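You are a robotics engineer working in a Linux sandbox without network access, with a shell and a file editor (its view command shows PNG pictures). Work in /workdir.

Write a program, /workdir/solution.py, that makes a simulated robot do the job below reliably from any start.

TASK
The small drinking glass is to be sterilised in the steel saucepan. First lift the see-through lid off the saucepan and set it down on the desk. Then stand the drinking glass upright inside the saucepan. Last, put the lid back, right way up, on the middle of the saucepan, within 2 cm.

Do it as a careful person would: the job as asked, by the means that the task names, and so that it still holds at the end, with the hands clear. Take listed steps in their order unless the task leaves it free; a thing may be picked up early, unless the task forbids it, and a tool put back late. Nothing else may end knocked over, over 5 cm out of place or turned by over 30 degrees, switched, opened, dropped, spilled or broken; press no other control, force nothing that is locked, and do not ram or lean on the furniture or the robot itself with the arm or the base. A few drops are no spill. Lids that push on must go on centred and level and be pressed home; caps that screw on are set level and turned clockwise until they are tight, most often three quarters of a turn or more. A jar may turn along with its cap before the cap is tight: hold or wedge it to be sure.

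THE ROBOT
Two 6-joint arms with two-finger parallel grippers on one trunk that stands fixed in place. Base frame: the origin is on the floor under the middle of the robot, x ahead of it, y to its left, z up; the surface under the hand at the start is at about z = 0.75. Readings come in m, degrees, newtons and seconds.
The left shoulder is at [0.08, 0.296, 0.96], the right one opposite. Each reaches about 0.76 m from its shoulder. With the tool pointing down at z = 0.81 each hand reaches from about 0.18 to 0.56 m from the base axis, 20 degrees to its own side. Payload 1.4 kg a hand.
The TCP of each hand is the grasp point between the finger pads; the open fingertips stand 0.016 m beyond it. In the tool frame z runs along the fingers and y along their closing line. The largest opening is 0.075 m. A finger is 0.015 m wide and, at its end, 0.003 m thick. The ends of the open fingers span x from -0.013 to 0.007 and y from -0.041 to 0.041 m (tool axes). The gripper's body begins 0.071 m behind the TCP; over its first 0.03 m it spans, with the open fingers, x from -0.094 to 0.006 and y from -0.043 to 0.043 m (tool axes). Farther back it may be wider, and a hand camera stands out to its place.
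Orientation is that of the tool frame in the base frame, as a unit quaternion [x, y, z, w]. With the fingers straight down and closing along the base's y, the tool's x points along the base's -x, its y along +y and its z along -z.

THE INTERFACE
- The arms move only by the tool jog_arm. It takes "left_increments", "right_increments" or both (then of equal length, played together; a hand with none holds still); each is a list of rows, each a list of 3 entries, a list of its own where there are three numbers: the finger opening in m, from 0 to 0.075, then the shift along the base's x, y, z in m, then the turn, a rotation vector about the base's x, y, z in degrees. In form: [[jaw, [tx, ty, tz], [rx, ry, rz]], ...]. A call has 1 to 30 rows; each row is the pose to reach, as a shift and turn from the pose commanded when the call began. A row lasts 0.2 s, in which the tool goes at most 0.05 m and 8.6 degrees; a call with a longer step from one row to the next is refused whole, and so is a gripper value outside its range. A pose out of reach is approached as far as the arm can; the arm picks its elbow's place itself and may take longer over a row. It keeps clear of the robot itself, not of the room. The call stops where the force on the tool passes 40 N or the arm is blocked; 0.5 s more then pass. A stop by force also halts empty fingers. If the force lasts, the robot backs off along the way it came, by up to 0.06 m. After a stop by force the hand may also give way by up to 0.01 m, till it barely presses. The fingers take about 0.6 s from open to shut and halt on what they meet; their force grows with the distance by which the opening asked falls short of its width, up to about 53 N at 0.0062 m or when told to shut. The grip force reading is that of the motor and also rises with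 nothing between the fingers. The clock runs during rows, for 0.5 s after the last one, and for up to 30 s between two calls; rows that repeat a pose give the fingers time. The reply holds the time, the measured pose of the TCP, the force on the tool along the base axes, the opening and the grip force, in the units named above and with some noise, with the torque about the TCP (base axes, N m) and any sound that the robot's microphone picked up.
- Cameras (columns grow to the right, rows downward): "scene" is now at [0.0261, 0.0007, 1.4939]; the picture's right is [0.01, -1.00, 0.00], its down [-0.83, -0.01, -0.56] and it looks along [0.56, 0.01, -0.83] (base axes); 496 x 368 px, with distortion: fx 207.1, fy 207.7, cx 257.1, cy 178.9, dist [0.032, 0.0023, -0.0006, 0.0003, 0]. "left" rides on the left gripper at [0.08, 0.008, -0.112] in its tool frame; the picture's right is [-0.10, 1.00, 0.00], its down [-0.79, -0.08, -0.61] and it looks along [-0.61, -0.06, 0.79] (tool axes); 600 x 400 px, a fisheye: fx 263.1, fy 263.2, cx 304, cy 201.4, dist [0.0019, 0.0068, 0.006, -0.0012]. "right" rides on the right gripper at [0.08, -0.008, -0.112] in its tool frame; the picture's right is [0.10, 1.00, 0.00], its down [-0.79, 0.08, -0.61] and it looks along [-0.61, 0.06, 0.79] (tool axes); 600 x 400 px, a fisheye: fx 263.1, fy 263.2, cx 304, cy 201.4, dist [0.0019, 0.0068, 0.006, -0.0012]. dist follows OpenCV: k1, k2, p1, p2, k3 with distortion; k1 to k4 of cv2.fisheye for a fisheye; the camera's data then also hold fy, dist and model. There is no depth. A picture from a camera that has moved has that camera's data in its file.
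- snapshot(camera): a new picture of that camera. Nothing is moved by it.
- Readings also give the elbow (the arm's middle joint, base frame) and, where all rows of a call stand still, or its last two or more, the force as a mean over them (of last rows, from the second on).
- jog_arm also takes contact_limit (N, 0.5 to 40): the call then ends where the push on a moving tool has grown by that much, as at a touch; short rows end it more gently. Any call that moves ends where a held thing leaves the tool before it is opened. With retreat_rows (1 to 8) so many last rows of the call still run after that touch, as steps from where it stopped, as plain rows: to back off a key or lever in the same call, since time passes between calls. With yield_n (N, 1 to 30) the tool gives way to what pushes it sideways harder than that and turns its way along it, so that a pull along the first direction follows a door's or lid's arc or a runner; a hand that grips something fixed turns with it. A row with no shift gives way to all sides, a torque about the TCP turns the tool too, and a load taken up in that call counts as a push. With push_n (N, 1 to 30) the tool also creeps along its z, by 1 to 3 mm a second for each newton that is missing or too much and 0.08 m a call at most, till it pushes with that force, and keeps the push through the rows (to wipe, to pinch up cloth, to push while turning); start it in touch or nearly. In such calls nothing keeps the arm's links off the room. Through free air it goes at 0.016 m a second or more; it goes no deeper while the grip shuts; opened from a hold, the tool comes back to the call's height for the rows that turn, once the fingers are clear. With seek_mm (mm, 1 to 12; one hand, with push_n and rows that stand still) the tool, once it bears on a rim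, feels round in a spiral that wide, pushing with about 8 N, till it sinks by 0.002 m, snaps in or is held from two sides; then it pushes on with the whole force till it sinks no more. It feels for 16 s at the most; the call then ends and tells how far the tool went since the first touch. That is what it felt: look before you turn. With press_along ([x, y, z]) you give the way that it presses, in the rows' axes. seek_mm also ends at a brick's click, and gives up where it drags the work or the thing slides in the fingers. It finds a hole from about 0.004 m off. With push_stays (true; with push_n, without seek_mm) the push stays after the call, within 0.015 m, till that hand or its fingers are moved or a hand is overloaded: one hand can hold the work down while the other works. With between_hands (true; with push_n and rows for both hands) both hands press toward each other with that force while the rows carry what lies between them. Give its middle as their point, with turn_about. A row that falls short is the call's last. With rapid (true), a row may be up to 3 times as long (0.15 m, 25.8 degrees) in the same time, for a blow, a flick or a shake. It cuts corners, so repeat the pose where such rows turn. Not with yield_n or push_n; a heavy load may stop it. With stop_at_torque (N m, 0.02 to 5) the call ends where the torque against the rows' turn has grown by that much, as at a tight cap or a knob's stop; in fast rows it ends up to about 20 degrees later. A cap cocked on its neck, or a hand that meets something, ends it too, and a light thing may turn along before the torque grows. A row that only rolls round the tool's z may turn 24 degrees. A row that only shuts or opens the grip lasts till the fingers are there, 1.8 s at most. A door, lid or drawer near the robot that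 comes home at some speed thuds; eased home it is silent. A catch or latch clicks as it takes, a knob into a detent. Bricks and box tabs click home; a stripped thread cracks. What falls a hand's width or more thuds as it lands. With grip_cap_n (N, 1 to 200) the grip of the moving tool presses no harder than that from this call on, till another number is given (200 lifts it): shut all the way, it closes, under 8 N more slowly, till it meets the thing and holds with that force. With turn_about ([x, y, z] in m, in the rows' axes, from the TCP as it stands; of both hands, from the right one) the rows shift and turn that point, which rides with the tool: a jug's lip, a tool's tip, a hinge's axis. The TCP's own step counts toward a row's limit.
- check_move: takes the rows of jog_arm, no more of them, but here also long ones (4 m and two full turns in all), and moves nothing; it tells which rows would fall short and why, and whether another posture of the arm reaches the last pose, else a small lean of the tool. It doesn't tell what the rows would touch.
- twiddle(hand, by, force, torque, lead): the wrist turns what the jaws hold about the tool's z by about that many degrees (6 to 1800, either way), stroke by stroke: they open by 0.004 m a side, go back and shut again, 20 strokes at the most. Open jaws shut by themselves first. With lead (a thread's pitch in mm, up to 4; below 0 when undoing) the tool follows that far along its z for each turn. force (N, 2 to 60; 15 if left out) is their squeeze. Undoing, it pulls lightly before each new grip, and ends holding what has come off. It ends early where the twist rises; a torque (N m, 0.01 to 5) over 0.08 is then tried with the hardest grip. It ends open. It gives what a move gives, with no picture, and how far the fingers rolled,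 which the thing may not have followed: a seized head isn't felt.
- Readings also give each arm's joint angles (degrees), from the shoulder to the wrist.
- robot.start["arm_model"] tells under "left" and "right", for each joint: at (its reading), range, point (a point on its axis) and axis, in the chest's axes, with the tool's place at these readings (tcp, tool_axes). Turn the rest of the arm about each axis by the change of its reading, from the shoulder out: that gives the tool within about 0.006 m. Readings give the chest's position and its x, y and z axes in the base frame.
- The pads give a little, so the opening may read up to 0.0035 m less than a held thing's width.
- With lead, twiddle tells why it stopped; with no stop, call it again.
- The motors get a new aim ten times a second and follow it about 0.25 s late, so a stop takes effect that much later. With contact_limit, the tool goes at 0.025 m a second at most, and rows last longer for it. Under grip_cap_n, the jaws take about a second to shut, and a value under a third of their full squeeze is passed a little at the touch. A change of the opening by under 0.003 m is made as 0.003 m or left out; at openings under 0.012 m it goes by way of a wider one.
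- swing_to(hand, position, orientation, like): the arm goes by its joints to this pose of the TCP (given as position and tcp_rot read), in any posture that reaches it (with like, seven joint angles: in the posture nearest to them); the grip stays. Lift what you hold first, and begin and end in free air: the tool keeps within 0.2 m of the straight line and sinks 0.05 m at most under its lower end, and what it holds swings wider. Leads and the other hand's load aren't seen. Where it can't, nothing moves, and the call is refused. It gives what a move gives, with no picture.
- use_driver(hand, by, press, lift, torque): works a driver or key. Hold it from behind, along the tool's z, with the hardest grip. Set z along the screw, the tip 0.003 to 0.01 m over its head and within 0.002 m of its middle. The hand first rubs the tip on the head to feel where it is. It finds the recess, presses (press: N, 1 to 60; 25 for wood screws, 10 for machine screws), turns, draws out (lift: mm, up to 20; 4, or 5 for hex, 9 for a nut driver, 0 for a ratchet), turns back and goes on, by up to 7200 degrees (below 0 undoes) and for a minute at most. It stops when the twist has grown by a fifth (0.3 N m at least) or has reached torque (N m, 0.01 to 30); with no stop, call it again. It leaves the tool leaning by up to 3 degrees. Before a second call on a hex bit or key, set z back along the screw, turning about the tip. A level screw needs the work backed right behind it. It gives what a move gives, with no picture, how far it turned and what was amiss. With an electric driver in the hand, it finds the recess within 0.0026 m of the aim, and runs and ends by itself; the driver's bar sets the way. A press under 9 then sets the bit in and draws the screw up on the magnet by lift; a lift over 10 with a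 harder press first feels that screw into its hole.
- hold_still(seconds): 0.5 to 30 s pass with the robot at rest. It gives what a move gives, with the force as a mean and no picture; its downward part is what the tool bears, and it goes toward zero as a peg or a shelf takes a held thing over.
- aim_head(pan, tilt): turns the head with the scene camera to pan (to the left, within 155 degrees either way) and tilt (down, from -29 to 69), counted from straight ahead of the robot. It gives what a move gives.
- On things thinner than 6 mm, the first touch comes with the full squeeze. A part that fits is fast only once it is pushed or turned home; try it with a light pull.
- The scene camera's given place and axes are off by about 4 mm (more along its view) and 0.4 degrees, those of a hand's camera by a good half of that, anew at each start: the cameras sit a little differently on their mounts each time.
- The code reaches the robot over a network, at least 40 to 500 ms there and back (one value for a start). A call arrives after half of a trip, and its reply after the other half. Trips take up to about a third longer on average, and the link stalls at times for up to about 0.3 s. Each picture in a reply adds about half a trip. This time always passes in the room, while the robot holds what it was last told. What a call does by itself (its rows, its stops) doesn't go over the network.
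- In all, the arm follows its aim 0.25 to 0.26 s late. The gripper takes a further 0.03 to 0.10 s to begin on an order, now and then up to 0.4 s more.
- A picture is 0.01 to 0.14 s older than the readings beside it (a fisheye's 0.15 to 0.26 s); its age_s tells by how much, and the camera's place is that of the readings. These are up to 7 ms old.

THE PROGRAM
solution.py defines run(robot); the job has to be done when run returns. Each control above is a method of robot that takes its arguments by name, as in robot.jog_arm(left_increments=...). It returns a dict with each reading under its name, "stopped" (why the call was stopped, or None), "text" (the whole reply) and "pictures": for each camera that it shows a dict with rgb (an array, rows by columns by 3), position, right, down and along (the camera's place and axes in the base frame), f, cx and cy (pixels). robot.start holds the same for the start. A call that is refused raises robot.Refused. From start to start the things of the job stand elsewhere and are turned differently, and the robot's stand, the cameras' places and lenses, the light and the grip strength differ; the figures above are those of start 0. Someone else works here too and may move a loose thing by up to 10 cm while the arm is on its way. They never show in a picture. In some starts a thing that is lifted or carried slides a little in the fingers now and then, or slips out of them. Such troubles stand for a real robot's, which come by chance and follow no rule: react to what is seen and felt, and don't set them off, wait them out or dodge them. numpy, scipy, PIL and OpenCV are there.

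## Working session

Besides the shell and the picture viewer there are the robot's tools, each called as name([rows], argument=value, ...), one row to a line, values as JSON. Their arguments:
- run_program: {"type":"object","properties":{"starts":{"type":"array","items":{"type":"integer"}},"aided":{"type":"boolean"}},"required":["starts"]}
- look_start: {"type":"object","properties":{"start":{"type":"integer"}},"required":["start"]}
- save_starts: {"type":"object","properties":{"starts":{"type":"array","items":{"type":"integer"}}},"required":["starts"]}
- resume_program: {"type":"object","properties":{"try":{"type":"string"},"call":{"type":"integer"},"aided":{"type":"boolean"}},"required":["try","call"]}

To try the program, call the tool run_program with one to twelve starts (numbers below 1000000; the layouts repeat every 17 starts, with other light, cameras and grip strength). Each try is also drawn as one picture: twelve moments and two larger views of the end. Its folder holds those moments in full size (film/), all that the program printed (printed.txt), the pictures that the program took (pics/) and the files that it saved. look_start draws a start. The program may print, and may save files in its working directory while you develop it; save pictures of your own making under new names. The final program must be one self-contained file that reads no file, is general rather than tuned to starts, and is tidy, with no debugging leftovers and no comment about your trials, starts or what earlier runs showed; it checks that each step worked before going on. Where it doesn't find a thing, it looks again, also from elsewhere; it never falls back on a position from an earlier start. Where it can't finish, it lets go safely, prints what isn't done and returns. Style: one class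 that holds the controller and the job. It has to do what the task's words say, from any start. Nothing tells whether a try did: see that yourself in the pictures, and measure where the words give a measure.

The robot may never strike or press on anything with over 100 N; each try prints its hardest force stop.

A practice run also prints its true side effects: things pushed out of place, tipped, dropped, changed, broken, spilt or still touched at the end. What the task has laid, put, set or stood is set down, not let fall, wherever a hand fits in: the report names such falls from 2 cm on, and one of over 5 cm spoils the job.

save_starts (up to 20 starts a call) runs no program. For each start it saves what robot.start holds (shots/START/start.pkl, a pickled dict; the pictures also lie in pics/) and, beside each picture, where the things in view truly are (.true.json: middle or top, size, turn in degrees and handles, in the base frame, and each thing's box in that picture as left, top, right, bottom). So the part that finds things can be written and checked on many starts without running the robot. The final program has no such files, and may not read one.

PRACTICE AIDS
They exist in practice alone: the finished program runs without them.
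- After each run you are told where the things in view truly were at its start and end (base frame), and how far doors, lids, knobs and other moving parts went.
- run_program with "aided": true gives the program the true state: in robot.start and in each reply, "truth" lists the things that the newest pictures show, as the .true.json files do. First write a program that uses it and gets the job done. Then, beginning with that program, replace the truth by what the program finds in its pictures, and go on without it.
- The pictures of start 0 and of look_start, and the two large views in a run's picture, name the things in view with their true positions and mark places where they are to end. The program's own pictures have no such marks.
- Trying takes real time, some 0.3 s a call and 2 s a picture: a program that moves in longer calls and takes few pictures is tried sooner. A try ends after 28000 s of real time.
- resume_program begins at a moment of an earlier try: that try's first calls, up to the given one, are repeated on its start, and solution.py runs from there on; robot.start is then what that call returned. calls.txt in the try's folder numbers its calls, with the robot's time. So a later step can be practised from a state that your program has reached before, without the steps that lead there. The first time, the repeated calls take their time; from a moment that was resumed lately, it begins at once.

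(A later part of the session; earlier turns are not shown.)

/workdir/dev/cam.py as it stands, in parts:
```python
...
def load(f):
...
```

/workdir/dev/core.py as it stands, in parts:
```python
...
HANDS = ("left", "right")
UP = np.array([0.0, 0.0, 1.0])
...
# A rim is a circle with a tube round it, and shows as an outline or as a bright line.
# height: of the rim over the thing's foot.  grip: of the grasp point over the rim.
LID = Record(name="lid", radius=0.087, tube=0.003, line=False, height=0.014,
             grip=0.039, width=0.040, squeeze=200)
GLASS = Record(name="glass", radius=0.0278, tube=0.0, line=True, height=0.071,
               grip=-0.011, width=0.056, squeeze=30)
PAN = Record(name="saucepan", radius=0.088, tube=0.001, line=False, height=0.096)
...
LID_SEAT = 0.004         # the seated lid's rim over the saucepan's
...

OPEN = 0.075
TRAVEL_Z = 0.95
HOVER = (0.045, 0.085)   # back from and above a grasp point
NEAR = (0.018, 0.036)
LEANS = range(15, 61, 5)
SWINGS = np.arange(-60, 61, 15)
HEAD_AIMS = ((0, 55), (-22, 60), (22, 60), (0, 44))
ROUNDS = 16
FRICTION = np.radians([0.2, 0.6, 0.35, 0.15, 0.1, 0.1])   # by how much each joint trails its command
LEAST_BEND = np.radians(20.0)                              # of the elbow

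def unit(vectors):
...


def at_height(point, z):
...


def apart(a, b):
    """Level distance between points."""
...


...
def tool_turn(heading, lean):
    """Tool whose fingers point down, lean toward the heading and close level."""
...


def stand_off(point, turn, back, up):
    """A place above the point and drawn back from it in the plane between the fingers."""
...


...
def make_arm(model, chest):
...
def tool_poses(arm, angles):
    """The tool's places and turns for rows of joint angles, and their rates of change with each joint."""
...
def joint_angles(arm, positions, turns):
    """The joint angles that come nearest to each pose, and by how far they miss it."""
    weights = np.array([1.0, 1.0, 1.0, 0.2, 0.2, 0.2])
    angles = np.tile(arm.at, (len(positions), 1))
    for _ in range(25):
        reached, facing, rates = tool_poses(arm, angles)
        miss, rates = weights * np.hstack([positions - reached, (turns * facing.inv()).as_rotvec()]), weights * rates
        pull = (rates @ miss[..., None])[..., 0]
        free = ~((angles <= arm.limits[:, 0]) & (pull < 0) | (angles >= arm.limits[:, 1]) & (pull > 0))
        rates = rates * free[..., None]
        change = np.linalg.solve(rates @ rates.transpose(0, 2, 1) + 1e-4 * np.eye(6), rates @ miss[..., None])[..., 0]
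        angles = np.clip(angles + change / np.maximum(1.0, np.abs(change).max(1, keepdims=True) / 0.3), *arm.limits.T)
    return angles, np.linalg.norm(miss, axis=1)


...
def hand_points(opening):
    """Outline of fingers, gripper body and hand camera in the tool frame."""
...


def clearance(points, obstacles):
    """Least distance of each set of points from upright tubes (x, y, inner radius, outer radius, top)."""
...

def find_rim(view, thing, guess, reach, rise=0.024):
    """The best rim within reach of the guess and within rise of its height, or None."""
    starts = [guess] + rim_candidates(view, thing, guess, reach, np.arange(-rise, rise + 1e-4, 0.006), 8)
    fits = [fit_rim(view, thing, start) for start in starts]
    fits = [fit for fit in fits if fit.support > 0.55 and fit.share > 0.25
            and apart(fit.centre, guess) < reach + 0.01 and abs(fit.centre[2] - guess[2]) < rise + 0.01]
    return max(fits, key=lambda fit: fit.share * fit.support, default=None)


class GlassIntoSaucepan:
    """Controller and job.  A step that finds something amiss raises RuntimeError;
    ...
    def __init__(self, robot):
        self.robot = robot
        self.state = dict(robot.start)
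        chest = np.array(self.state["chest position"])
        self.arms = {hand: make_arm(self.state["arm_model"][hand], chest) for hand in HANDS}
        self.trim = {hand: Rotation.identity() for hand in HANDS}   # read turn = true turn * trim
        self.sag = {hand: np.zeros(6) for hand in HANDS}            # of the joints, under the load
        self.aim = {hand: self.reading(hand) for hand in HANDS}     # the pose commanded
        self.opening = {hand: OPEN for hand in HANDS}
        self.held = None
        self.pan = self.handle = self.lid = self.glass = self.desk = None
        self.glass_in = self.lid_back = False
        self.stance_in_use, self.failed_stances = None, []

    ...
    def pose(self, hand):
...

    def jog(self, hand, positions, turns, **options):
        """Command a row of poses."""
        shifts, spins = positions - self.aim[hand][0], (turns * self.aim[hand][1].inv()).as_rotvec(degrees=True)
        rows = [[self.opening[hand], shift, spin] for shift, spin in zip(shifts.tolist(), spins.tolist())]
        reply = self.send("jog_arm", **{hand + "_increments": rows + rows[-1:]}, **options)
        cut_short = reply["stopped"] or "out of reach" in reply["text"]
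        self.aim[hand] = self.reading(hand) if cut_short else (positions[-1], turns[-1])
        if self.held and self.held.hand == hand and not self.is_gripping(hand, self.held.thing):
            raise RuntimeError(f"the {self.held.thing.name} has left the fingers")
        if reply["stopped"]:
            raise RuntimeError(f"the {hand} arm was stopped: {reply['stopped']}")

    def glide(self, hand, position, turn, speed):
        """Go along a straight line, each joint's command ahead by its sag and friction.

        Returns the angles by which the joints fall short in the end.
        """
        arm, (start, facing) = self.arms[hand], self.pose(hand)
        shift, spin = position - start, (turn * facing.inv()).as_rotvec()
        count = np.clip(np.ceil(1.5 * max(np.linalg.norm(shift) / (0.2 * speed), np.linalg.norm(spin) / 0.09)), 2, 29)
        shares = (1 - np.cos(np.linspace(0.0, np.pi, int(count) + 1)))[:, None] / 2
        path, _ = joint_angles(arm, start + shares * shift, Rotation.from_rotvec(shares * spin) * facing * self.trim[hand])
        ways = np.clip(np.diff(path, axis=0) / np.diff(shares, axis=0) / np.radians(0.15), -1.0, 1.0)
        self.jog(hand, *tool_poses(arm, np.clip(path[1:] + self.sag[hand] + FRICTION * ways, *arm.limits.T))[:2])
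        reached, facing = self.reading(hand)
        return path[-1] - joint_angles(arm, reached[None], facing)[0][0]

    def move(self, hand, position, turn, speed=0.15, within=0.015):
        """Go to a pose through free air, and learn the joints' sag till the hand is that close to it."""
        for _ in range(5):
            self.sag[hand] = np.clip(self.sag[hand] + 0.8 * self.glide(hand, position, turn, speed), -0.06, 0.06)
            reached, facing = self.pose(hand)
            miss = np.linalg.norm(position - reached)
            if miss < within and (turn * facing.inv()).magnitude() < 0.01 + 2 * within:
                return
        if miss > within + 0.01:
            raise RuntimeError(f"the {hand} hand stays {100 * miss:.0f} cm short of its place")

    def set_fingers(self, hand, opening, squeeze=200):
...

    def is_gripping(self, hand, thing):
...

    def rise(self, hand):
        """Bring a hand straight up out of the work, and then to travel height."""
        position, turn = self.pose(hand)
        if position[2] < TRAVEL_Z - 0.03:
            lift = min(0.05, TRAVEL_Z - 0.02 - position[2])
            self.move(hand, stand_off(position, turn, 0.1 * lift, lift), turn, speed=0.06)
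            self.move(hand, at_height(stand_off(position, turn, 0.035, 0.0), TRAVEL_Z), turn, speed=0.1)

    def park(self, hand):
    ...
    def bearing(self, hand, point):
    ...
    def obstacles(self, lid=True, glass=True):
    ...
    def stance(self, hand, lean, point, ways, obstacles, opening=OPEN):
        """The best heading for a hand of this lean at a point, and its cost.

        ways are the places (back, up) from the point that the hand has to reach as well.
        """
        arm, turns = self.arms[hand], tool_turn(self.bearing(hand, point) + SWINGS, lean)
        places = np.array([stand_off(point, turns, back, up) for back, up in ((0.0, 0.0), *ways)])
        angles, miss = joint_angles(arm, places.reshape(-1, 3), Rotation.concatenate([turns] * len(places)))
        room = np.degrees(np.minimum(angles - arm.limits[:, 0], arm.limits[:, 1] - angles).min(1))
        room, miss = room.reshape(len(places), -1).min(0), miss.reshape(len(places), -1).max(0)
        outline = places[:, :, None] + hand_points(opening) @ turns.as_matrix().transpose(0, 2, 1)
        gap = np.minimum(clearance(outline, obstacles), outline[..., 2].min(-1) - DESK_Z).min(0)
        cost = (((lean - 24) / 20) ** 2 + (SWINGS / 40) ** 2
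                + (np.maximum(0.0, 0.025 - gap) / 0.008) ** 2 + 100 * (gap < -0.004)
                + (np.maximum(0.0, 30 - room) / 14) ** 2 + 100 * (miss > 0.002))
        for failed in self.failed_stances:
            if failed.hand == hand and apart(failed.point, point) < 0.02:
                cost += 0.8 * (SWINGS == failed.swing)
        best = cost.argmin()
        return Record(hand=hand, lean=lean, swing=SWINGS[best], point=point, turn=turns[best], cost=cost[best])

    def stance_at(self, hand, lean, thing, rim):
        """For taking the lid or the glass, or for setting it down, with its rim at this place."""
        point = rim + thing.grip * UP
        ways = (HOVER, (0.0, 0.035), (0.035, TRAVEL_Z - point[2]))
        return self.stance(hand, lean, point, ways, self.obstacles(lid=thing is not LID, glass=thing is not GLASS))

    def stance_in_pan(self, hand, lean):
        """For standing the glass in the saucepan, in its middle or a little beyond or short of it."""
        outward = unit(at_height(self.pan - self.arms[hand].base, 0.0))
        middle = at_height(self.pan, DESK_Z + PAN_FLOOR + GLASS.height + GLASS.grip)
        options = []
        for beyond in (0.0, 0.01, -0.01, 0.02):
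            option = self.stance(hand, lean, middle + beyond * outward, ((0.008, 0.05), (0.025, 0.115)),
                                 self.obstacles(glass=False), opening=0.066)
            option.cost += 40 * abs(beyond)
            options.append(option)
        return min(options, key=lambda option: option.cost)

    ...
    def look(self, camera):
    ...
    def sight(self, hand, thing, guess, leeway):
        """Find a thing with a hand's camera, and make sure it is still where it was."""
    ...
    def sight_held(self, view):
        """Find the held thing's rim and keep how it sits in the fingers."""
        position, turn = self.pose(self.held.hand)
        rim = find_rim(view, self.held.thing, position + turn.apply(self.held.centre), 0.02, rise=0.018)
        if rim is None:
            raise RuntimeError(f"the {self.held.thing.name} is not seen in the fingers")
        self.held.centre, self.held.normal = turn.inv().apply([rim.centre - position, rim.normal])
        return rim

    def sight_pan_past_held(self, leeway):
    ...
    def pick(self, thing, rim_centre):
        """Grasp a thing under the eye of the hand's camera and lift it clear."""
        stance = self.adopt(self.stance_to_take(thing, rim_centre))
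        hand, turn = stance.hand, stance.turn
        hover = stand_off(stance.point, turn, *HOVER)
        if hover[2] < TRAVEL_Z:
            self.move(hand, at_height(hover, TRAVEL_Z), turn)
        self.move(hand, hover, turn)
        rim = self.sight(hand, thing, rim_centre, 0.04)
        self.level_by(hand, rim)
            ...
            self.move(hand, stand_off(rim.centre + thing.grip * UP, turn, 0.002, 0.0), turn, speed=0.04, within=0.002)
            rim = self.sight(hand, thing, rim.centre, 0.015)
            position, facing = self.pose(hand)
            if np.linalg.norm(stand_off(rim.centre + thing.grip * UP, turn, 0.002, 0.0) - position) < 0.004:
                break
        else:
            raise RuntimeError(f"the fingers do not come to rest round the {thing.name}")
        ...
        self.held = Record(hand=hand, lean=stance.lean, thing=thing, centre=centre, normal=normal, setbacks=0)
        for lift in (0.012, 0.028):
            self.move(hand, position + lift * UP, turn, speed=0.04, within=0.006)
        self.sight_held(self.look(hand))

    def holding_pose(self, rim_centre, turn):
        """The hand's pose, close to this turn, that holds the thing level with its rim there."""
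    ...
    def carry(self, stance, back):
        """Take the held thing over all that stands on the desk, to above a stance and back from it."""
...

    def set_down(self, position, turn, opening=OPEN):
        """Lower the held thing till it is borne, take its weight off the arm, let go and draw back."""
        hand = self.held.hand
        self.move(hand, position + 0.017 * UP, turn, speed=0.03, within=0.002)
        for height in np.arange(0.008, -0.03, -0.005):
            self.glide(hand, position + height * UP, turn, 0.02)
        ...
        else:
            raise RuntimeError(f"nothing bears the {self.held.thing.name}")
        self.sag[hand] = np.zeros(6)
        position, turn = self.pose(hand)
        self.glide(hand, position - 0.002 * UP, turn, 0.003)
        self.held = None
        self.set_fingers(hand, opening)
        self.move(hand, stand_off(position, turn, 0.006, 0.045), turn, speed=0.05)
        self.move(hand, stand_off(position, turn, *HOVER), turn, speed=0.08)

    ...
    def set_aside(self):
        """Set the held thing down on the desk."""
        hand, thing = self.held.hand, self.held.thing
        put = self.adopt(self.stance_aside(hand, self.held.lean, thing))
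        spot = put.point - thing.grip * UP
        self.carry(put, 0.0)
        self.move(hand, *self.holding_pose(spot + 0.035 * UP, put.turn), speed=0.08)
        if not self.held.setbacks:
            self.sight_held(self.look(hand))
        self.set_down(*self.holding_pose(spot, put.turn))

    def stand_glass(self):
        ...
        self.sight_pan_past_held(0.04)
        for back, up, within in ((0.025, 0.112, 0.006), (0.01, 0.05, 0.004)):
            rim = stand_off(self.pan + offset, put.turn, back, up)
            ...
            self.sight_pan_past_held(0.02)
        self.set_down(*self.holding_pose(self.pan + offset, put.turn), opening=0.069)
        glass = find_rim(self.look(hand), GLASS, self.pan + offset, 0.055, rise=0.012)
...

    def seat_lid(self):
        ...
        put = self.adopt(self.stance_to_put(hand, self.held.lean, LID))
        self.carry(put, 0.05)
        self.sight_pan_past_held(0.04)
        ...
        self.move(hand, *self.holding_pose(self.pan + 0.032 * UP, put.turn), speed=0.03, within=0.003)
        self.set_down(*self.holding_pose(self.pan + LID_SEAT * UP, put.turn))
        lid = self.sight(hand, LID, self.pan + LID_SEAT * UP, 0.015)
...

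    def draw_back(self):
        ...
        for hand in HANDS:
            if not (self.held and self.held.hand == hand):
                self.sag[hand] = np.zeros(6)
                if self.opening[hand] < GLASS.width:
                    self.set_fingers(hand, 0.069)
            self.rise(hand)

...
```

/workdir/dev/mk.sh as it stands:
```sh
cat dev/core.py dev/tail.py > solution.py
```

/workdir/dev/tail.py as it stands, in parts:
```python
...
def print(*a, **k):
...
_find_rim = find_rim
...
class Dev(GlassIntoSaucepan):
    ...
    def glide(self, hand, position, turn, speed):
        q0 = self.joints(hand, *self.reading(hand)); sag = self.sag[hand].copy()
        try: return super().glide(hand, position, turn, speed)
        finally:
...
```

```bash
cd /workdir; sed -n '/PLAN/,$p' runs/010_start10/log.txt | cut -c1-170 | sed 's/ F \[.*\] w/ w/' | tail -n 95
```

```text
   #36 park/move r at [ 0.2904 -0.3814  1.0978] err [ 0.5 -1.5 -2.2] [ 0.2  0.5 -0.1] sag [-0.2  0.2 -0.2  0.2] el 107 w 0.075
  LOOK 6 #38 t=65.6 survey scene [('n lid', [0.401, -0.354, 0.779], 0), ('glass', [0.328, -0.09, 0.786], 0), ('cepan', [0.585, -0.006, 0.799], 0)]
  desk True pan [ 0.6071 -0.0927  0.846 ] handle 100.0 lid [ 0.4069 -0.3591  0.764 ] glass [ 0.3333 -0.096   0.821 ]
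PLAN right 30 0 [0.333, -0.096, 0.81] 0.1
   #39 pick/move r at [ 0.2972 -0.1219  0.9504] err [-0.   1.   0.4] [-0.   0.2  0.1] sag [ 0.1 -0.1 -0.2  0.2] el 123 w 0.075
   #40 pick/move r at [ 0.297  -0.1233  0.8971] err [-0.2 -0.4  2.1] [0.1 0.  0. ] sag [ 0.  -0.4  0.1 -0. ] el 134 w 0.075
  LOOK 7 #41 t=73.2 pick/sight right [('n lid', [0.401, -0.354, 0.779], 0), ('glass', [0.328, -0.09, 0.786], 0), ('cepan', [0.585, -0.006, 0.799], 0)]
    find glass [ 0.3341 -0.0905  0.8221] d=[0.8 5.6 1.1] n=[-0.  -0.6] share 1.00 sup 1.00
   #42 pick/move r at [ 0.3177 -0.1019  0.8462] err [-2.   0.1 -0.6] [-0.2 -0.   0.3] sag [ 0.1 -0.1  0.3 -0.4] el 135 w 0.075
  LOOK 8 #43 t=75.8 pick/sight right [('n lid', [0.401, -0.354, 0.779], 0), ('glass', [0.328, -0.09, 0.786], 0), ('cepan', [0.585, -0.006, 0.799], 0)]
    find glass [ 0.3331 -0.089   0.8212] d=[-1.   2.3 -0.6] n=[ 0. -0.] share 1.00 sup 1.00
   #44 pick/move r at [ 0.3309 -0.0915  0.8091] err [-0.6 -1.3 -1.1] [-0.1  0.  -0.2] sag [-0.2 -0.   0.  -0.4] el 135 w 0.075
  LOOK 9 #45 t=78.4 pick/sight right [('n lid', [0.401, -0.354, 0.779], 0), ('glass', [0.328, -0.09, 0.786], 0), ('cepan', [0.585, -0.006, 0.799], 0)]
    find glass [ 0.3339 -0.0887  0.8202] d=[ 0.8  0.3 -1. ] n=[-0.  -0.2] share 0.97 sup 1.00
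  fingers#46 0.0 0.0559 26.7 [ 0.3326 -0.0898  0.8101]
   #47 pick/move r at [ 0.3303 -0.0919  0.8192] err [-0.6 -0.4 -1.9] [ 0.1 -0.  -0.2] sag [-0.1 -0.  -0.2 -0.2] el 134 w 0.0559
   #48 pick/move r at [ 0.3316 -0.0914  0.8387] err [0.7 0.1 1.6] [0.  0.2 0.1] sag [-0.1 -0.1 -0.5  0.3] el 132 w 0.0555
  LOOK 10 #49 t=84.6 pick right [('n lid', [0.401, -0.354, 0.779], 0), ('glass', [0.327, -0.092, 0.816], 2), ('cepan', [0.585, -0.006, 0.799], 0)]
    find glass [ 0.3329 -0.0926  0.8505] d=[-1.8 -4.   0.7] n=[ 0.5 -1.3] share 0.52 sup 1.00
PLAN right 30 0 [0.607, -0.093, 0.815] 2.1
   #50 rise/move r at [ 0.3262 -0.0952  0.8869] err [-1.4 -0.8 -1.8] [-0.3  0.4  0.2] sag [-0.  -0.1 -0.2 -0.2] el 127 w 0.0555
   #51 rise/move r at [ 0.3037 -0.1126  0.95  ] err [ 0.1 -0.3  0. ] [0.1 0.  0. ] sag [-0.  -0.2 -0.3 -0.4] el 122 w 0.0555
   #52 carry/move r at [ 0.5498 -0.1141  0.9483] err [-1.2 -0.2 -1.7] [-0.2  0.  -0.1] sag [ 0.1 -0.2 -0.3 -0.3] el 59 w 0.0555
  LOOK 11 #53 t=93.0 stand_glass/sight_pan_past_held right [('n lid', [0.401, -0.354, 0.779], 0), ('glass', [0.548, -0.114, 0.925], 2), ('cepan', [0.585, -0.006, 0.799], 
    find glass [ 0.5516 -0.1153  0.9596] d=[ 1.   0.3 -0.4] n=[-0.2 -1.2] share 0.52 sup 1.00
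    find saucepan [ 0.6082 -0.0885  0.8418] d=[ 1.1  4.1 -4.2] n=[0.  0.4] share 0.99 sup 0.99
   #54 stand_gl/move r at [ 0.5838 -0.095   0.9239] err [0.8 0.7 1.3] [ 0.3 -0.1  0.1] sag [-0.  0. -1.  0.] el 39 w 0.0555
  LOOK 12 #55 t=95.2 stand_glass/sight_pan_past_held right [('n lid', [0.401, -0.354, 0.779], 0), ('glass', [0.583, -0.098, 0.9], 0), ('cepan', [0.585, -0.006, 0.799], 0)
    find glass [ 0.5855 -0.096   0.9354] d=[-0.1  0.   0.2] n=[-0.  -0.3] share 0.53 sup 1.00
    find saucepan [ 0.6073 -0.0845  0.8424] d=[-0.9  3.3  0.4] n=[-0.1 -0. ] share 0.93 sup 1.00
   #56 stand_gl/move r at [ 0.5952 -0.0881  0.8617] err [-1.  -1.   0.9] [0.1 0.4 0.3] sag [ 0.  -0.1 -0.5 -0.1] el 44 w 0.0555
  LOOK 13 #57 t=98.0 stand_glass/sight_pan_past_held right [('n lid', [0.401, -0.354, 0.779], 0), ('glass', [0.594, -0.092, 0.838], 0), ('cepan', [0.585, -0.006, 0.799], 
    find glass [ 0.5971 -0.0889  0.8731] d=[ 0.1  0.1 -0.2] n=[ 0.  -0.1] share 0.53 sup 1.00
    find saucepan [ 0.6073 -0.0836  0.8417] d=[ 0.   0.9 -0.7] n=[-0.2 -0.1] share 0.78 sup 0.97
   #58 set_down/move r at [ 0.6048 -0.0825  0.826 ] err [-0.6  0.3 -1.3] [-0.3  0.3 -0. ] sag [ 0.1 -0.1 -0.2 -0.7] el 41 w 0.0555
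   #59 stand_gl/set_down r at [ 0.6058 -0.0835  0.8191] err [ 0.4 -0.7  0.8] [-0.1 -0.2 -0.2] sag [ 0.1 -0.5  0.4 -1.1] el 44 w 0.0555
   #60 stand_gl/set_down r at [ 0.6066 -0.0825  0.8151] err [1.2 0.3 1.8] [ 0.1 -0.6 -0.2] sag [ 0.1 -0.5  0.4 -1.1] el 45 w 0.0555
   #61 stand_gl/set_down r at [ 0.611  -0.0808  0.8151] err [5.6 2.  6.8] [ 0.6 -1.9 -0.3] sag [ 0.1 -0.5  0.4 -1.1] el 46 w 0.0555
   #62 stand_gl/set_down r at [ 0.612  -0.0807  0.8151] err [1.  0.1 2. ] [ 0.2 -0.2 -0.1] sag [0. 0. 0. 0.] el 46 w 0.0555
  fingers#63 0.069 0.0685 0.1 [ 0.6097 -0.0817  0.81  ]
   #64 set_down/move r at [ 0.6045 -0.0835  0.8557] err [-0.9 -0.6 -4.4] [-0.1  0.4 -0. ] sag [0. 0. 0. 0.] el 43 w 0.0685
   #65 set_down/move r at [ 0.5685 -0.0954  0.8982] err [-0.3  1.1 -1.9] [0.  0.1 0.2] sag [ 0.  -0.1 -0.4  0.3] el 60 w 0.0685
  LOOK 14 #66 t=113.5 stand_glass right [('n lid', [0.401, -0.354, 0.779], 0), ('glass', [0.611, -0.085, 0.791], 0), ('cepan', [0.585, -0.006, 0.799], 0)]
    find glass [ 0.6138 -0.0816  0.8268] d=[6.6 2.  5.2] n=[-0.2 -0.1] share 1.00 sup 1.00
   #67 rise/move r at [ 0.566  -0.0972  0.9252] err [ 0.5 -0.7 -4.8] [-0.2  0.2  0.1] sag [0. 0. 0. 0.] el 55 w 0.0685
   #68 rise/move r at [ 0.5356 -0.1068  0.9497] err [-0.2  1.  -0.3] [0.  0.3 0.1] sag [ 0.1 -0.2 -0.4  0.5] el 65 w 0.0685
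   #69 park/move r at [ 0.2875 -0.3793  1.1035] err [-2.4  0.6  3.5] [-0.4 -1.2 -0.1] sag [ 0.  -0.6  0.2 -0. ] el 108 w 0.0745
  LOOK 15 #71 t=122.7 survey scene [('n lid', [0.401, -0.354, 0.779], 0), ('glass', [0.611, -0.085, 0.791], 0), ('cepan', [0.585, -0.006, 0.799], 0)]
  desk True pan [ 0.6072 -0.0927  0.846 ] handle 100.0 lid [ 0.4069 -0.3592  0.764 ] glass None
PLAN right 35 0 [0.407, -0.359, 0.803] 0.3
   #72 pick/move r at [ 0.362  -0.3502  0.9455] err [-0.5  1.4 -4.5] [0.2 1.  0. ] sag [-0.1  0.4 -0.1  0.2] el 127 w 0.0745
   #73 pick/move r at [ 0.3621 -0.3527  0.8873] err [-0.4 -1.1 -0.7] [-0.   0.2 -0.2] sag [-0.3 -0.3 -0.1  0.1] el 138 w 0.0745
  LOOK 16 #74 t=127.8 pick/sight right [('n lid', [0.401, -0.354, 0.779], 0), ('glass', [0.611, -0.085, 0.791], 0), ('cepan', [0.585, -0.006, 0.799], 0)]
    find lid [ 0.402  -0.3594  0.7559] d=[-4.9 -0.3 -8.1] n=[1.3 0.7] share 0.75 sup 0.94
   #75 pick/move r at [ 0.3853 -0.3534  0.8314] err [-2.   1.3 -0.4] [0.1 0.4 0.3] sag [-0.1 -0.4 -0.1  0.1] el 139 w 0.0745
  LOOK 17 #76 t=130.4 pick/sight right [('n lid', [0.401, -0.354, 0.779], 0), ('glass', [0.611, -0.085, 0.791], 0), ('cepan', [0.585, -0.006, 0.799], 0)]
    find lid [ 0.4049 -0.3567  0.7558] d=[-0.1  1.  -1. ] n=[ 0.2 -0. ] share 0.71 sup 0.81
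   #77 pick/move r at [ 0.4041 -0.3576  0.7957] err [ 0.9 -1.2  0.8] [ 0.  -0.  -0.1] sag [-0.2 -0.2 -0.2 -0.2] el 138 w 0.0745
  LOOK 18 #78 t=132.9 pick/sight right [('n lid', [0.401, -0.354, 0.779], 0), ('glass', [0.611, -0.085, 0.791], 0), ('cepan', [0.585, -0.006, 0.799], 0)]
    find lid [ 0.4043 -0.3576  0.7549] d=[-0.9 -0.9 -0.9] n=[-0.5 -0.1] share 0.59 sup 0.76
  fingers#79 0.0 0.0391 55.4 [ 0.4089 -0.3582  0.7986]
   #80 pick/move r at [ 0.3983 -0.3561  0.8025] err [-5.8  1.5 -5.2] [ 0.3  1.1 -0. ] sag [-0.1 -0.2 -0.  -0.4] el 138 w 0.0391
   #81 pick/move r at [ 0.3998 -0.3576  0.8051] err [-4.3  0.  -2.6] [ 0.2  0.9 -0. ] sag [-0.1 -0.5 -0.4 -0.6] el 137 w 0.0391
   #82 pick/move r at [ 0.4018 -0.3572  0.822 ] err [-2.3  0.4 -1.7] [ 0.1  0.4 -0.1] sag [ 0.  -0.6 -0.6 -1.1] el 136 w 0.0391
  LOOK 19 #83 t=139.3 pick right [('n lid', [0.396, -0.355, 0.802], 2), ('glass', [0.611, -0.085, 0.791], 0), ('cepan', [0.585, -0.006, 0.799], 0)]
    find lid [ 0.3991 -0.3588  0.7786] d=[-2.6 -1.6 -2.6] n=[1.3 0.1] share 0.64 sup 0.84
PLAN right 35 0 [0.607, -0.093, 0.889] 0.5
   #84 rise/move r at [ 0.3964 -0.3571  0.8709] err [-0.5 -0.7 -1.1] [ 0.   0.1 -0. ] sag [-0.  -0.6 -0.8 -1.2] el 132 w 0.0391
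   #85 rise/move r at [ 0.3668 -0.3506  0.9507] err [-0.5  0.7  0.7] [0.1 0.1 0.2] sag [ 0.1 -0.7 -0.9 -1.1] el 124 w 0.0391
   #86 carry/move r at [ 0.5604 -0.1111  0.9472] err [-0.1 -0.7 -2.8] [-0.1  0.1 -0.3] sag [ 0.1 -0.7 -0.8 -1.3] el 62 w 0.039
  LOOK 20 #87 t=148.6 seat_lid/sight_pan_past_held right [('n lid', [0.552, -0.117, 0.925], 3), ('glass', [0.611, -0.085, 0.791], 0), ('cepan', [0.585, -0.006, 0.799], 0)
    find lid [ 0.557  -0.1142  0.9037] d=[-2.1 -0.5 -0.1] n=[1.2 0.5] share 0.58 sup 0.77
    find saucepan [ 0.6094 -0.082   0.8435] d=[ 2.2 10.7 -2.5] n=[-0.8 -1.4] share 0.71 sup 0.97
   #88 seat_lid/move r at [ 0.5755 -0.0943  0.9296] err [-2.2 -0.1 -1.2] [-0.5  0.7  0.2] sag [ 0.1 -0.7 -1.3 -0.9] el 60 w 0.039
  LOOK 21 #89 t=150.8 seat_lid/sight_pan_past_held right [('n lid', [0.567, -0.101, 0.907], 1), ('glass', [0.611, -0.085, 0.791], 0), ('cepan', [0.585, -0.006, 0.799], 0)
    find lid [ 0.5723 -0.0976  0.8859] d=[-0.3 -0.2 -0.1] n=[0.8 0.6] share 0.65 sup 0.84
    find saucepan [ 0.6087 -0.0839  0.8422] d=[ 0.7  0.6 -0. ] n=[-0.1 -0. ] share 0.47 sup 0.98
   #90 seat_lid/move r at [ 0.6132 -0.0813  0.9183] err [ 2.  -0.1  0.5] [-0.  -0.2 -0.2] sag [-0.  -1.  -0.8 -1.8] el 41 w 0.039
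   #91 set_down/move r at [ 0.6082 -0.0817  0.8974] err [-3.  -0.5 -9.4] [-0.5  0.9  0.2] sag [ 0.  -1.4  0.1 -2.1] el 47 w 0.039
   #92 set_down/move r at [ 0.6118 -0.0809  0.9125] err [0.6 0.3 5.7] [ 0.4 -0.4 -0.2] sag [-0.  -1.7 -0.8 -1.8] el 45 w 0.039
   #93 set_down/move r at [ 0.6103 -0.0807  0.9067] err [-0.9  0.5 -0.1] [ 0.2 -0.1 -0.1] sag [-0.  -1.4 -0.5 -2.1] el 46 w 0.039
   #94 seat_lid/set_down r at [ 0.6115 -0.0811  0.9004] err [0.3 0.1 2.6] [ 0.3 -0.1 -0.1] sag [-0.1 -1.  -1.1 -1.7] el 48 w 0.039
   #95 seat_lid/set_down r at [ 0.6123 -0.0804  0.8948] err [1.1 0.8 2. ] [ 0.3 -0.1 -0.1] sag [-0.1 -1.  -1.1 -1.7] el 48 w 0.039
   #96 seat_lid/set_down r at [ 0.6127 -0.0812  0.8902] err [ 1.5 -0.   2.4] [ 0.  -0.4  0.1] sag [-0.1 -1.  -1.1 -1.7] el 50 w 0.039
   #97 seat_lid/set_down r at [ 0.613  -0.0812  0.8891] err [ 1.8 -0.   6.3] [ 0.1 -0.5  0.1] sag [-0.1 -1.  -1.1 -1.7] el 50 w 0.039
   #98 seat_lid/set_down r at [ 0.6127 -0.0813  0.8886] err [-0.3 -0.1  1.5] [0.1 0.1 0. ] sag [0. 0. 0. 0.] el 50 w 0.039
  fingers#99 0.075 0.075 0.1 [ 0.6123 -0.081   0.8868]
   #100 set_down/move r at [ 0.6071 -0.0832  0.9256] err [-0.3  0.1 -8.5] [-0.2  0.5 -0. ] sag [0. 0. 0. 0.] el 43 w 0.075
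   #101 set_down/move r at [ 0.5722 -0.0961  0.979 ] err [1.3 1.1 4.9] [ 0.2 -0.3  0.2] sag [-0.  -0.4 -0.6  0.6] el 54 w 0.075
  LOOK 22 #102 t=171.9 seat_lid/sight right [('n lid', [0.605, -0.087, 0.866], 0), ('glass', [0.611, -0.085, 0.791], 0), ('cepan', [0.585, -0.006, 0.799], 0)]
    find lid [ 0.6084 -0.0841  0.8458] d=[-0.1 -0.2 -0.3] n=[-0.1 -0.1] share 0.77 sup 1.00
   #103 park/move r at [ 0.2902 -0.3802  1.1012] err [ 0.3 -0.3  1.2] [ 0.  -0.3 -0.1] sag [0. 0. 0. 0.] el 108 w 0.075
  LOOK 23 #105 t=178.2 survey scene [('n lid', [0.605, -0.087, 0.866], 0), ('glass', [0.611, -0.085, 0.791], 0), ('cepan', [0.585, -0.006, 0.799], 0)]
  desk True pan [ 0.6113 -0.0929  0.846 ] handle 102.0 lid [ 0.6113 -0.0929  0.85  ] glass None
Done: the glass stands in the saucepan and the lid is back on.
```

```bash
cd /workdir; python3 - <<'E'
s=open('dev/core.py').read()
def rep(a,b,n=1):
    global s
    assert s.count(a)>=1,a
    s=s.replace(a,b) if n==0 else s.replace(a,b,n)
rep('''# height: of the rim over the thing's foot.  grip: of the grasp point over the rim.
''','''# height: of the rim over the thing's foot.  grip: of the grasp point over the rim.
# hover: how far back from and above the grasp point the hand's camera sees the thing well.
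''')
rep('grip=0.039, width=0.040, squeeze=200)','grip=0.039, width=0.040, squeeze=200, weight=3.3, hover=(0.06, 0.07))')
rep('grip=-0.011, width=0.056, squeeze=30)','grip=-0.011, width=0.056, squeeze=30, weight=1.1, hover=(0.05, 0.11))')
rep('''HOVER = (0.045, 0.085)   # back from and above a grasp point
NEAR = (0.018, 0.036)
''','''NEAR = (0.018, 0.04)     # back from and above a grasp point
''')
rep('SWINGS = np.arange(-60, 61, 15)','SWINGS = np.arange(-48, 49, 8)')
rep('''FRICTION = np.radians([0.2, 0.6, 0.35, 0.15, 0.1, 0.1])   # by how much each joint trails its command
''','''FRICTION = np.radians([0.15, 0.6, 0.35, 0.33, 0.1, 0.1])   # by how much each joint trails its command
GIVE = np.radians([0.7, 0.7, 0.65, 5.0, 4.5, 4.5])         # of each joint, for each N m of load
''')
rep('''        pull = (rates @ miss[..., None])[..., 0]
        free = ~((angles <= arm.limits[:, 0]) & (pull < 0) | (angles >= arm.limits[:, 1]) & (pull > 0))
        rates = rates * free[..., None]
        change = np.linalg.solve(rates @ rates.transpose(0, 2, 1) + 1e-4 * np.eye(6), rates @ miss[..., None])[..., 0]
''','''        damping = (1e-4 + 0.05 * np.linalg.norm(miss, axis=1))[:, None, None] * np.eye(6)
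        for _ in range(2):
            change = np.linalg.solve(rates @ rates.transpose(0, 2, 1) + damping, rates @ miss[..., None])[..., 0]
            rates[(angles <= arm.limits[:, 0]) & (change < 0) | (angles >= arm.limits[:, 1]) & (change > 0)] = 0.0
''')
rep('''        self.sag = {hand: np.zeros(6) for hand in HANDS}            # of the joints, under the load
''','''        self.lag = {hand: np.zeros(6) for hand in HANDS}            # of the joints, beyond what is foreseen
''')
rep('''    def glide(self, hand, position, turn, speed):
        """Go along a straight line, each joint's command ahead by its sag and friction.
''','''    def holds(self, hand):
        return self.held is not None and self.held.hand == hand

    def glide(self, hand, position, turn, speed, borne=False):
        """Go along a straight line, each joint's command ahead by its friction and its sag under the load.
''')
rep('''        self.jog(hand, *tool_poses(arm, np.clip(path[1:] + self.sag[hand] + FRICTION * ways, *arm.limits.T))[:2])
''','''        weight = self.held.thing.weight if self.holds(hand) and not borne else 0.0
        lead = FRICTION * ways + GIVE * weight * tool_poses(arm, path[1:])[2][..., 2] + self.lag[hand]
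        self.jog(hand, *tool_poses(arm, np.clip(path[1:] + lead, *arm.limits.T))[:2])
''')
rep('''        """Go to a pose through free air, and learn the joints' sag till the hand is that close to it."""
        for _ in range(5):
            self.sag[hand] = np.clip(self.sag[hand] + 0.8 * self.glide(hand, position, turn, speed), -0.06, 0.06)
            reached, facing = self.pose(hand)
            miss = np.linalg.norm(position - reached)
            if miss < within and (turn * facing.inv()).magnitude() < 0.01 + 2 * within:
                return
''','''        """Go to a pose through free air, and learn the joints' lag till the hand is that close to it."""
        for _ in range(5):
            short = self.glide(hand, position, turn, speed)
            reached, facing = self.pose(hand)
            miss = np.linalg.norm(position - reached)
            arrived = miss < within and (turn * facing.inv()).magnitude() < 0.012 + 2 * within
            self.lag[hand] = np.clip(self.lag[hand] + (0.25 if arrived else 0.6) * short, -0.04, 0.04)
            if arrived:
                return
''')
rep('if self.held and self.held.hand == hand and not self.is_gripping(hand, self.held.thing):','if self.holds(hand) and not self.is_gripping(hand, self.held.thing):')
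rep('''        if position[2] < TRAVEL_Z - 0.03:
            lift = min(0.05, TRAVEL_Z - 0.02 - position[2])
            self.move(hand, stand_off(position, turn, 0.1 * lift, lift), turn, speed=0.06)
            self.move(hand, at_height(stand_off(position, turn, 0.035, 0.0), TRAVEL_Z), turn, speed=0.1)
''','''        lift = min(0.05, TRAVEL_Z - 0.03 - position[2])
        if lift > 0.01:
            self.move(hand, stand_off(position, turn, 0.1 * lift, lift), turn, speed=0.06)
        if lift > -0.02:
            self.move(hand, at_height(stand_off(position, turn, 0.035, 0.0), TRAVEL_Z), turn, speed=0.1)
''')
rep('''        room, miss = room.reshape(len(places), -1).min(0), miss.reshape(len(places), -1).max(0)
''','''        strain = ((np.maximum(0.0, 20 - room) / 12) ** 2 + (np.maximum(0.0, 58 - np.degrees(angles[:, 2])) / 14) ** 2
                  + 100 * (miss > 0.002)).reshape(len(places), -1).max(0)
''')
rep('''        cost = (((lean - 24) / 20) ** 2 + (SWINGS / 40) ** 2
                + (np.maximum(0.0, 0.025 - gap) / 0.008) ** 2 + 100 * (gap < -0.004)
                + (np.maximum(0.0, 30 - room) / 14) ** 2 + 100 * (miss > 0.002))
''','''        cost = (((lean - 24) / 18) ** 2 + (SWINGS / 40) ** 2 + strain
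                + (np.maximum(0.0, 0.025 - gap) / 0.008) ** 2 + 100 * (gap < -0.004))
''')
rep('cost += 0.8 * (SWINGS == failed.swing)','cost += 0.8 * (np.abs(SWINGS - failed.swing) < 10)')
rep('ways = (HOVER, (0.0, 0.035), (0.035, TRAVEL_Z - point[2]))','ways = (thing.hover, (0.0, 0.03), (0.04, TRAVEL_Z - point[2]))')
rep('((0.008, 0.05), (0.025, 0.115)),','((0.008, 0.05), (0.03, 0.11)),')
rep('''        rim = find_rim(view, self.held.thing, position + turn.apply(self.held.centre), 0.02, rise=0.018)
        if rim is None:
            raise RuntimeError(f"the {self.held.thing.name} is not seen in the fingers")
        self.held.centre, self.held.normal = turn.inv().apply([rim.centre - position, rim.normal])
        return rim
''','''        known = Record(centre=position + turn.apply(self.held.centre), normal=turn.apply(self.held.normal))
        rim = find_rim(view, self.held.thing, known.centre, 0.015, rise=0.012, support=0.4) or known
        self.held.centre, self.held.normal = turn.inv().apply([rim.centre - position, rim.normal])
        return rim
''')
rep('''def find_rim(view, thing, guess, reach, rise=0.024):
    """The best rim within reach of the guess and within rise of its height, or None."""''','''def looks_into(eye, rim):
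    """Whether a rim shows as a ring from there, rather than edge on."""
    return unit(eye - rim.centre) @ rim.normal > 0.14


def find_rim(view, thing, guess, reach, rise=0.024, support=0.5):
    """The best rim within reach of the guess and within rise of its height, or None."""''')
rep('fit.support > 0.55 and fit.share > 0.25','fit.support > support and fit.share > 0.25 and looks_into(view.position, fit)')
rep('hover = stand_off(stance.point, turn, *HOVER)','hover = stand_off(stance.point, turn, *thing.hover)')
rep('''        if hover[2] < TRAVEL_Z:
''','''        if hover[2] < TRAVEL_Z - 0.01:
''')
rep('''            rim = self.sight(hand, thing, rim.centre, 0.015)
            position, facing = self.pose(hand)
''','''            position, facing = self.pose(hand)
            if looks_into(position + facing.apply(EYE) - 0.005 * UP, rim):
                rim = self.sight(hand, thing, rim.centre, 0.015)
''')
rep('OPEN = 0.075\n','OPEN = 0.075\nEYE = np.array([0.08, 0.0, -0.112])   # the hand camera\'s place in the tool frame\n')
rep('''        for lift in (0.012, 0.028):
            self.move(hand, position + lift * UP, turn, speed=0.04, within=0.006)
''','''        self.move(hand, position + 0.026 * UP, turn, speed=0.025, within=0.006)
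''')
rep('''        hand = self.held.hand
        self.move(hand, position + 0.017 * UP, turn, speed=0.03, within=0.002)
''','''        hand, thing = self.held.hand, self.held.thing
        self.move(hand, *self.holding_pose(rim_centre + 0.02 * UP, turn), speed=0.04, within=0.003)
        for _ in range(3):
            self.sight_held(self.look(hand))
            position, turn = self.holding_pose(rim_centre, turn)
            if apart(position, self.pose(hand)[0]) < 0.003:
                break
            self.move(hand, position + 0.02 * UP, turn, speed=0.03, within=0.002)
''')
rep('def set_down(self, position, turn, opening=OPEN):','def set_down(self, rim_centre, turn, opening=OPEN):')
rep('''            raise RuntimeError(f"nothing bears the {self.held.thing.name}")
        self.sag[hand] = np.zeros(6)
        position, turn = self.pose(hand)
        self.glide(hand, position - 0.002 * UP, turn, 0.003)
''','''            raise RuntimeError(f"nothing bears the {thing.name}")
        position, turn = self.pose(hand)
        self.glide(hand, position - 0.002 * UP, turn, 0.003, borne=True)
''')
rep('self.move(hand, stand_off(position, turn, *HOVER), turn, speed=0.08)','self.move(hand, stand_off(position, turn, *thing.hover), turn, speed=0.08)')
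rep('''        self.move(hand, *self.holding_pose(spot + 0.035 * UP, put.turn), speed=0.08)
        if not self.held.setbacks:
            self.sight_held(self.look(hand))
        self.set_down(*self.holding_pose(spot, put.turn))
''','''        self.move(hand, *self.holding_pose(spot + 0.04 * UP, put.turn), speed=0.08)
        self.set_down(spot, put.turn)
''')
rep('self.set_down(*self.holding_pose(self.pan + offset, put.turn), opening=0.069)','self.set_down(self.pan + offset, put.turn, opening=0.069)')
rep('self.set_down(*self.holding_pose(self.pan + LID_SEAT * UP, put.turn))','self.set_down(self.pan + LID_SEAT * UP, put.turn)')
rep('((0.025, 0.112, 0.006), (0.01, 0.05, 0.004))','((0.03, 0.11, 0.006), (0.01, 0.05, 0.004))')
rep('self.carry(put, 0.05)','self.carry(put, 0.07)')
rep('''            if not (self.held and self.held.hand == hand):
                self.sag[hand] = np.zeros(6)
                if self.opening[hand] < GLASS.width:
                    self.set_fingers(hand, 0.069)
''','''            if not self.holds(hand) and self.opening[hand] < GLASS.width:
                self.set_fingers(hand, 0.069)
''')
open('dev/core.py','w').write(s)
t=open('dev/tail.py').read()
t=t.replace('def find_rim(view, thing, guess, reach, rise=0.024):\n    r = _find_rim(view, thing, guess, reach, rise)','def find_rim(view, thing, guess, reach, rise=0.024, **k):\n    r = _find_rim(view, thing, guess, reach, rise, **k)')
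t=t.replace('def glide(self, hand, position, turn, speed):','def glide(self, hand, position, turn, speed, **k):').replace('super().glide(hand, position, turn, speed)','super().glide(hand, position, turn, speed, **k)').replace('self.sag[hand]','self.lag[hand]')
open('dev/tail.py','w').write(t)
E
python3 dev/t5.py; python3 - <<'E'
import sys,pickle;sys.path.insert(0,'/workdir/dev')
from core import *
np.set_printoptions(precision=4,suppress=True,linewidth=200)
s=pickle.load(open('/workdir/shots/0/start.pkl','rb'));arm=make_arm(s['arm_model']['left'],np.array(s['chest position']))
P=np.array([[x,.3,.93] for x in np.arange(.58,.68,.01)]);T=Rotation.concatenate([tool_turn(0,25)]*len(P))
q,m=joint_angles(arm,P,T);p,t,_=tool_poses(arm,q)
print(np.c_[np.degrees(q[:,1:4]),m,p-P,np.degrees((t*T.inv()).magnitude())])
E
```

```text
0 True l 30 0 [0.58 0.14] 0.1 | l 30 0 [0.4  0.29] 0.3 | l 25 0 [0.32 0.01] 0.0 | l 25 0 [0.59 0.13] 0.9 | l 30 0 [0.4  0.29] 0.1 | l 30 0 [0.58 0.14] 0.1 4.2
1 True l 30 0 [0.52 0.02] 0.1 | l 30 0 [0.4  0.23] 0.4 | l 25 0 [ 0.35 -0.14] 0.0 | l 25 0 [0.53 0.02] 0.7 | l 30 0 [0.4  0.23] 0.1 | l 30 0 [0.52 0.02] 0.1 4.9
2 True l 25 0 [0.42 0.15] 0.0 | l 25 0 [0.42 0.41] 0.4 | l 20 0 [ 0.41 -0.08] 0.0 | l 20 0 [0.42 0.15] 0.5 | l 25 0 [0.42 0.41] 0.0 | l 25 0 [0.42 0.15] 0.0 4.9
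3 True l 25 0 [0.54 0.17] 0.0 | l 25 0 [0.4  0.36] 0.2 | l 20 0 [ 0.27 -0.18] 0.1 | l 20 0 [0.54 0.17] 0.5 | l 25 0 [0.4  0.36] 0.0 | l 25 0 [0.54 0.17] 0.0 4.5
4 True l 30 0 [0.57 0.12] 0.1 | l 30 0 [0.49 0.47] 1.3 | l 25 0 [ 0.28 -0.07] 0.0 | l 25 0 [0.58 0.12] 0.8 | l 30 0 [0.49 0.47] 0.1 | l 30 0 [0.57 0.12] 0.1 4.4
5 True l 35 0 [0.62 0.14] 0.9 | l 35 0 [0.4  0.24] 0.6 | l 30 0 [ 0.43 -0.02] 0.1 | l 30 0 [0.62 0.14] 2.1 | l 35 0 [0.4  0.24] 0.4 | l 35 0 [0.62 0.14] 0.9 4.2
6 True l 25 0 [0.54 0.16] 0.0 | l 25 0 [0.43 0.36] 0.3 | l 20 0 [ 0.38 -0.08] 0.0 | l 20 0 [0.54 0.16] 0.5 | l 25 0 [0.43 0.36] 0.0 | l 25 0 [0.54 0.16] 0.0 4.6
7 True r 25 0 [0.42 0.07] 0.0 | r 25 0 [ 0.34 -0.34] 1.0 | r 20 0 [ 0.29 -0.12] 0.0 | r 20 0 [0.42 0.07] 0.5 | r 25 0 [ 0.34 -0.34] 0.0 | r 25 0 [0.42 0.07] 0.0 5.2
8 True l 25 0 [0.54 0.19] 0.0 | l 25 0 [0.37 0.36] 0.3 | l 40 0 [ 0.51 -0.12] 0.9 | l 40 0 [0.55 0.19] 3.3 | l 25 0 [0.37 0.36] 0.0 | l 25 0 [0.54 0.19] 0.0 4.2
9 True l 25 0 [0.48 0.01] 0.0 | l 25 0 [0.4  0.23] 0.2 | l 20 0 [ 0.3 -0.1] 0.0 | l 20 0 [0.48 0.01] 0.5 | l 25 0 [0.4  0.23] 0.0 | l 25 0 [0.48 0.01] 0.0 5.3
10 True r 40 0 [ 0.61 -0.08] 0.8 | r 40 0 [ 0.4  -0.34] 1.1 | r 35 0 [ 0.33 -0.09] 0.4 | r 35 0 [ 0.62 -0.08] 2.1 | r 40 0 [ 0.4  -0.34] 0.8 | r 40 0 [ 0.61 -0.08] 0.8 4.4
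11 True l 55 0 [0.68 0.02] 5.7 | l 55 0 [0.44 0.42] 3.6 | l 50 0 [ 0.37 -0.16] 2.1 | l 50 0 [0.68 0.02] 13.6 | l 55 0 [0.44 0.42] 3.0 | l 55 0 [0.68 0.02] 5.7 4.0
12 True r 40 0 [ 0.6  -0.07] 0.8 | r 40 0 [0.38 0.05] 1.9 | r 35 0 [ 0.43 -0.18] 0.4 | r 35 0 [ 0.61 -0.07] 2.1 | r 40 0 [0.38 0.05] 0.8 | r 40 0 [ 0.6  -0.07] 0.8 4.4
13 True l 35 0 [0.6 0.1] 0.4 | l 35 0 [0.42 0.26] 0.6 | l 30 0 [ 0.38 -0.01] 0.1 | l 30 0 [0.61 0.1 ] 1.4 | l 35 0 [0.42 0.26] 0.4 | l 35 0 [0.6 0.1] 0.4 4.7
14 True l 25 0 [0.53 0.22] 0.0 | l 25 0 [0.38 0.41] 0.3 | l 30 0 [ 0.41 -0.17] 0.8 | l 30 0 [0.54 0.22] 1.1 | l 25 0 [0.38 0.41] 0.0 | l 25 0 [0.53 0.22] 0.0 4.6
15 True l 25 0 [0.51 0.11] 0.0 | l 25 0 [0.42 0.4 ] 0.3 | r 35 0 [ 0.45 -0.17] 0.4 | r 35 0 [0.51 0.11] 3.8 | l 25 0 [0.42 0.4 ] 0.0 | l 25 0 [0.51 0.11] 0.0 4.6
16 True l 25 0 [0.51 0.04] 0.0 | l 25 0 [0.38 0.24] 0.2 | r 30 0 [ 0.46 -0.27] 0.1 | r 30 0 [0.52 0.05] 1.1 | l 25 0 [0.38 0.24] 0.0 | l 25 0 [0.51 0.04] 0.0 4.0
[[45.0701 54.1326 55.7947  0.     -0.      0.      0.      0.    ]
 [48.6399 47.8227 58.5347  0.     -0.     -0.      0.      0.    ]
 [52.9048 40.0575 62.035   0.      0.      0.      0.      0.    ]
 [58.8988 28.7232 67.3753  0.     -0.     -0.     -0.      0.    ]
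 [63.5509 20.     70.6668  0.0035 -0.0021 -0.     -0.0009  0.7796]
 [63.9098 20.     69.0135  0.0094 -0.0055 -0.     -0.0023  2.074 ]
 [64.277  20.     67.3483  0.0152 -0.0089 -0.     -0.0037  3.372 ]
 [64.6526 20.     65.6717  0.0211 -0.0124 -0.     -0.0051  4.673 ]
 [65.0364 20.     63.9845  0.027  -0.0158 -0.     -0.0064  5.9764]
 [65.4284 20.     62.2875  0.0328 -0.0194 -0.     -0.0076  7.2814]
 [65.8284 20.     60.5815  0.0387 -0.0229 -0.     -0.0088  8.5874]]
```

```bash
cd /workdir; python3 - <<'E'
import sys,pickle;sys.path.insert(0,'/workdir/dev')
from core import *
np.set_printoptions(precision=3,suppress=True,linewidth=200)
s=pickle.load(open('/workdir/shots/11/start.pkl','rb'));c=GlassIntoSaucepan(Record(start=s))
c.pan=np.array([.669,.02,.846]);c.handle=np.array([np.cos(np.radians(137)),np.sin(np.radians(137)),0])
H=hand_points(.066)
for hand in HANDS:
  for lean in (40,45,50,55):
    for sw in (-8,0,8,16,24):
        t=tool_turn(c.bearing(hand,c.pan)+sw,lean);p=at_height(c.pan,.815)
        q,m=joint_angles(c.arms[hand],np.array([p,stand_off(p,t,.008,.05),stand_off(p,t,.03,.11)]),Rotation.concatenate([t]*3))
        pts=p+t.apply(H);ob=c.obstacles()
        g1=clearance(pts[:,None],ob[:1]);g2=clearance(pts[:,None],ob[1:])
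        if m.max()<.002:print(hand,lean,sw,'elbow',np.degrees(q[:,2]).round(),'pan gap',g1.min().round(3),H[g1.argmin()],'handle gap',g2.min().round(3),H[g2.argmin()])
E
sh dev/mk.sh
```

```text
left 45 -8 elbow [20. 20. 30.] pan gap 0.004 [ 0.01   0.057 -0.059] handle gap -0.01 [ 0.07   0.022 -0.105]
left 45 0 elbow [23. 23. 33.] pan gap 0.004 [ 0.01  -0.057 -0.059] handle gap 0.003 [ 0.07   0.022 -0.105]
left 45 8 elbow [20. 20. 30.] pan gap 0.004 [ 0.01   0.057 -0.059] handle gap 0.019 [ 0.011  0.033 -0.074]
left 50 -8 elbow [45. 45. 50.] pan gap 0.001 [ 0.011  0.057 -0.064] handle gap -0.014 [ 0.07   0.022 -0.105]
left 50 0 elbow [46. 47. 51.] pan gap 0.001 [ 0.011  0.057 -0.064] handle gap 0.004 [ 0.07   0.022 -0.105]
left 50 8 elbow [45. 45. 50.] pan gap 0.001 [ 0.011  0.057 -0.064] handle gap 0.014 [ 0.011  0.033 -0.074]
left 50 16 elbow [41. 41. 45.] pan gap 0.001 [ 0.011  0.057 -0.064] handle gap 0.006 [ 0.011  0.057 -0.074]
left 50 24 elbow [32. 32. 36.] pan gap 0.001 [ 0.011  0.057 -0.064] handle gap 0.003 [ 0.011  0.057 -0.069]
left 55 -8 elbow [56. 58. 62.] pan gap -0.003 [ 0.011  0.057 -0.064] handle gap -0.014 [ 0.07   0.022 -0.105]
left 55 0 elbow [57. 59. 63.] pan gap -0.003 [ 0.011  0.057 -0.064] handle gap 0.004 [ 0.07   0.022 -0.105]
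left 55 8 elbow [56. 58. 62.] pan gap -0.003 [ 0.011  0.057 -0.064] handle gap 0.01 [ 0.011  0.033 -0.074]
left 55 16 elbow [53. 54. 58.] pan gap -0.003 [ 0.011 -0.057 -0.064] handle gap 0.001 [ 0.011  0.057 -0.074]
left 55 24 elbow [48. 48. 52.] pan gap -0.003 [ 0.011 -0.057 -0.064] handle gap -0.002 [ 0.011  0.057 -0.074]
right 50 -8 elbow [20. 23. 34.] pan gap 0.001 [ 0.011  0.057 -0.064] handle gap 0.017 [ 0.01   0.057 -0.054]
right 50 0 elbow [24. 27. 37.] pan gap 0.001 [ 0.011  0.057 -0.064] handle gap 0.024 [ 0.01   0.057 -0.049]
right 50 8 elbow [20. 24. 34.] pan gap 0.001 [ 0.011  0.057 -0.064] handle gap 0.033 [ 0.01   0.057 -0.049]
right 55 -8 elbow [44. 46. 51.] pan gap -0.003 [ 0.011 -0.057 -0.064] handle gap 0.017 [ 0.01   0.057 -0.054]
right 55 0 elbow [45. 47. 53.] pan gap -0.003 [ 0.011  0.057 -0.064] handle gap 0.025 [ 0.01   0.057 -0.049]
right 55 8 elbow [44. 46. 51.] pan gap -0.003 [ 0.011 -0.057 -0.064] handle gap 0.034 [ 0.01   0.057 -0.049]
right 55 16 elbow [39. 41. 47.] pan gap -0.003 [ 0.011  0.057 -0.064] handle gap 0.041 [-0.037  0.045 -0.019]
right 55 24 elbow [29. 31. 37.] pan gap -0.003 [ 0.011  0.057 -0.064] handle gap 0.04 [-0.037  0.045 -0.019]
```

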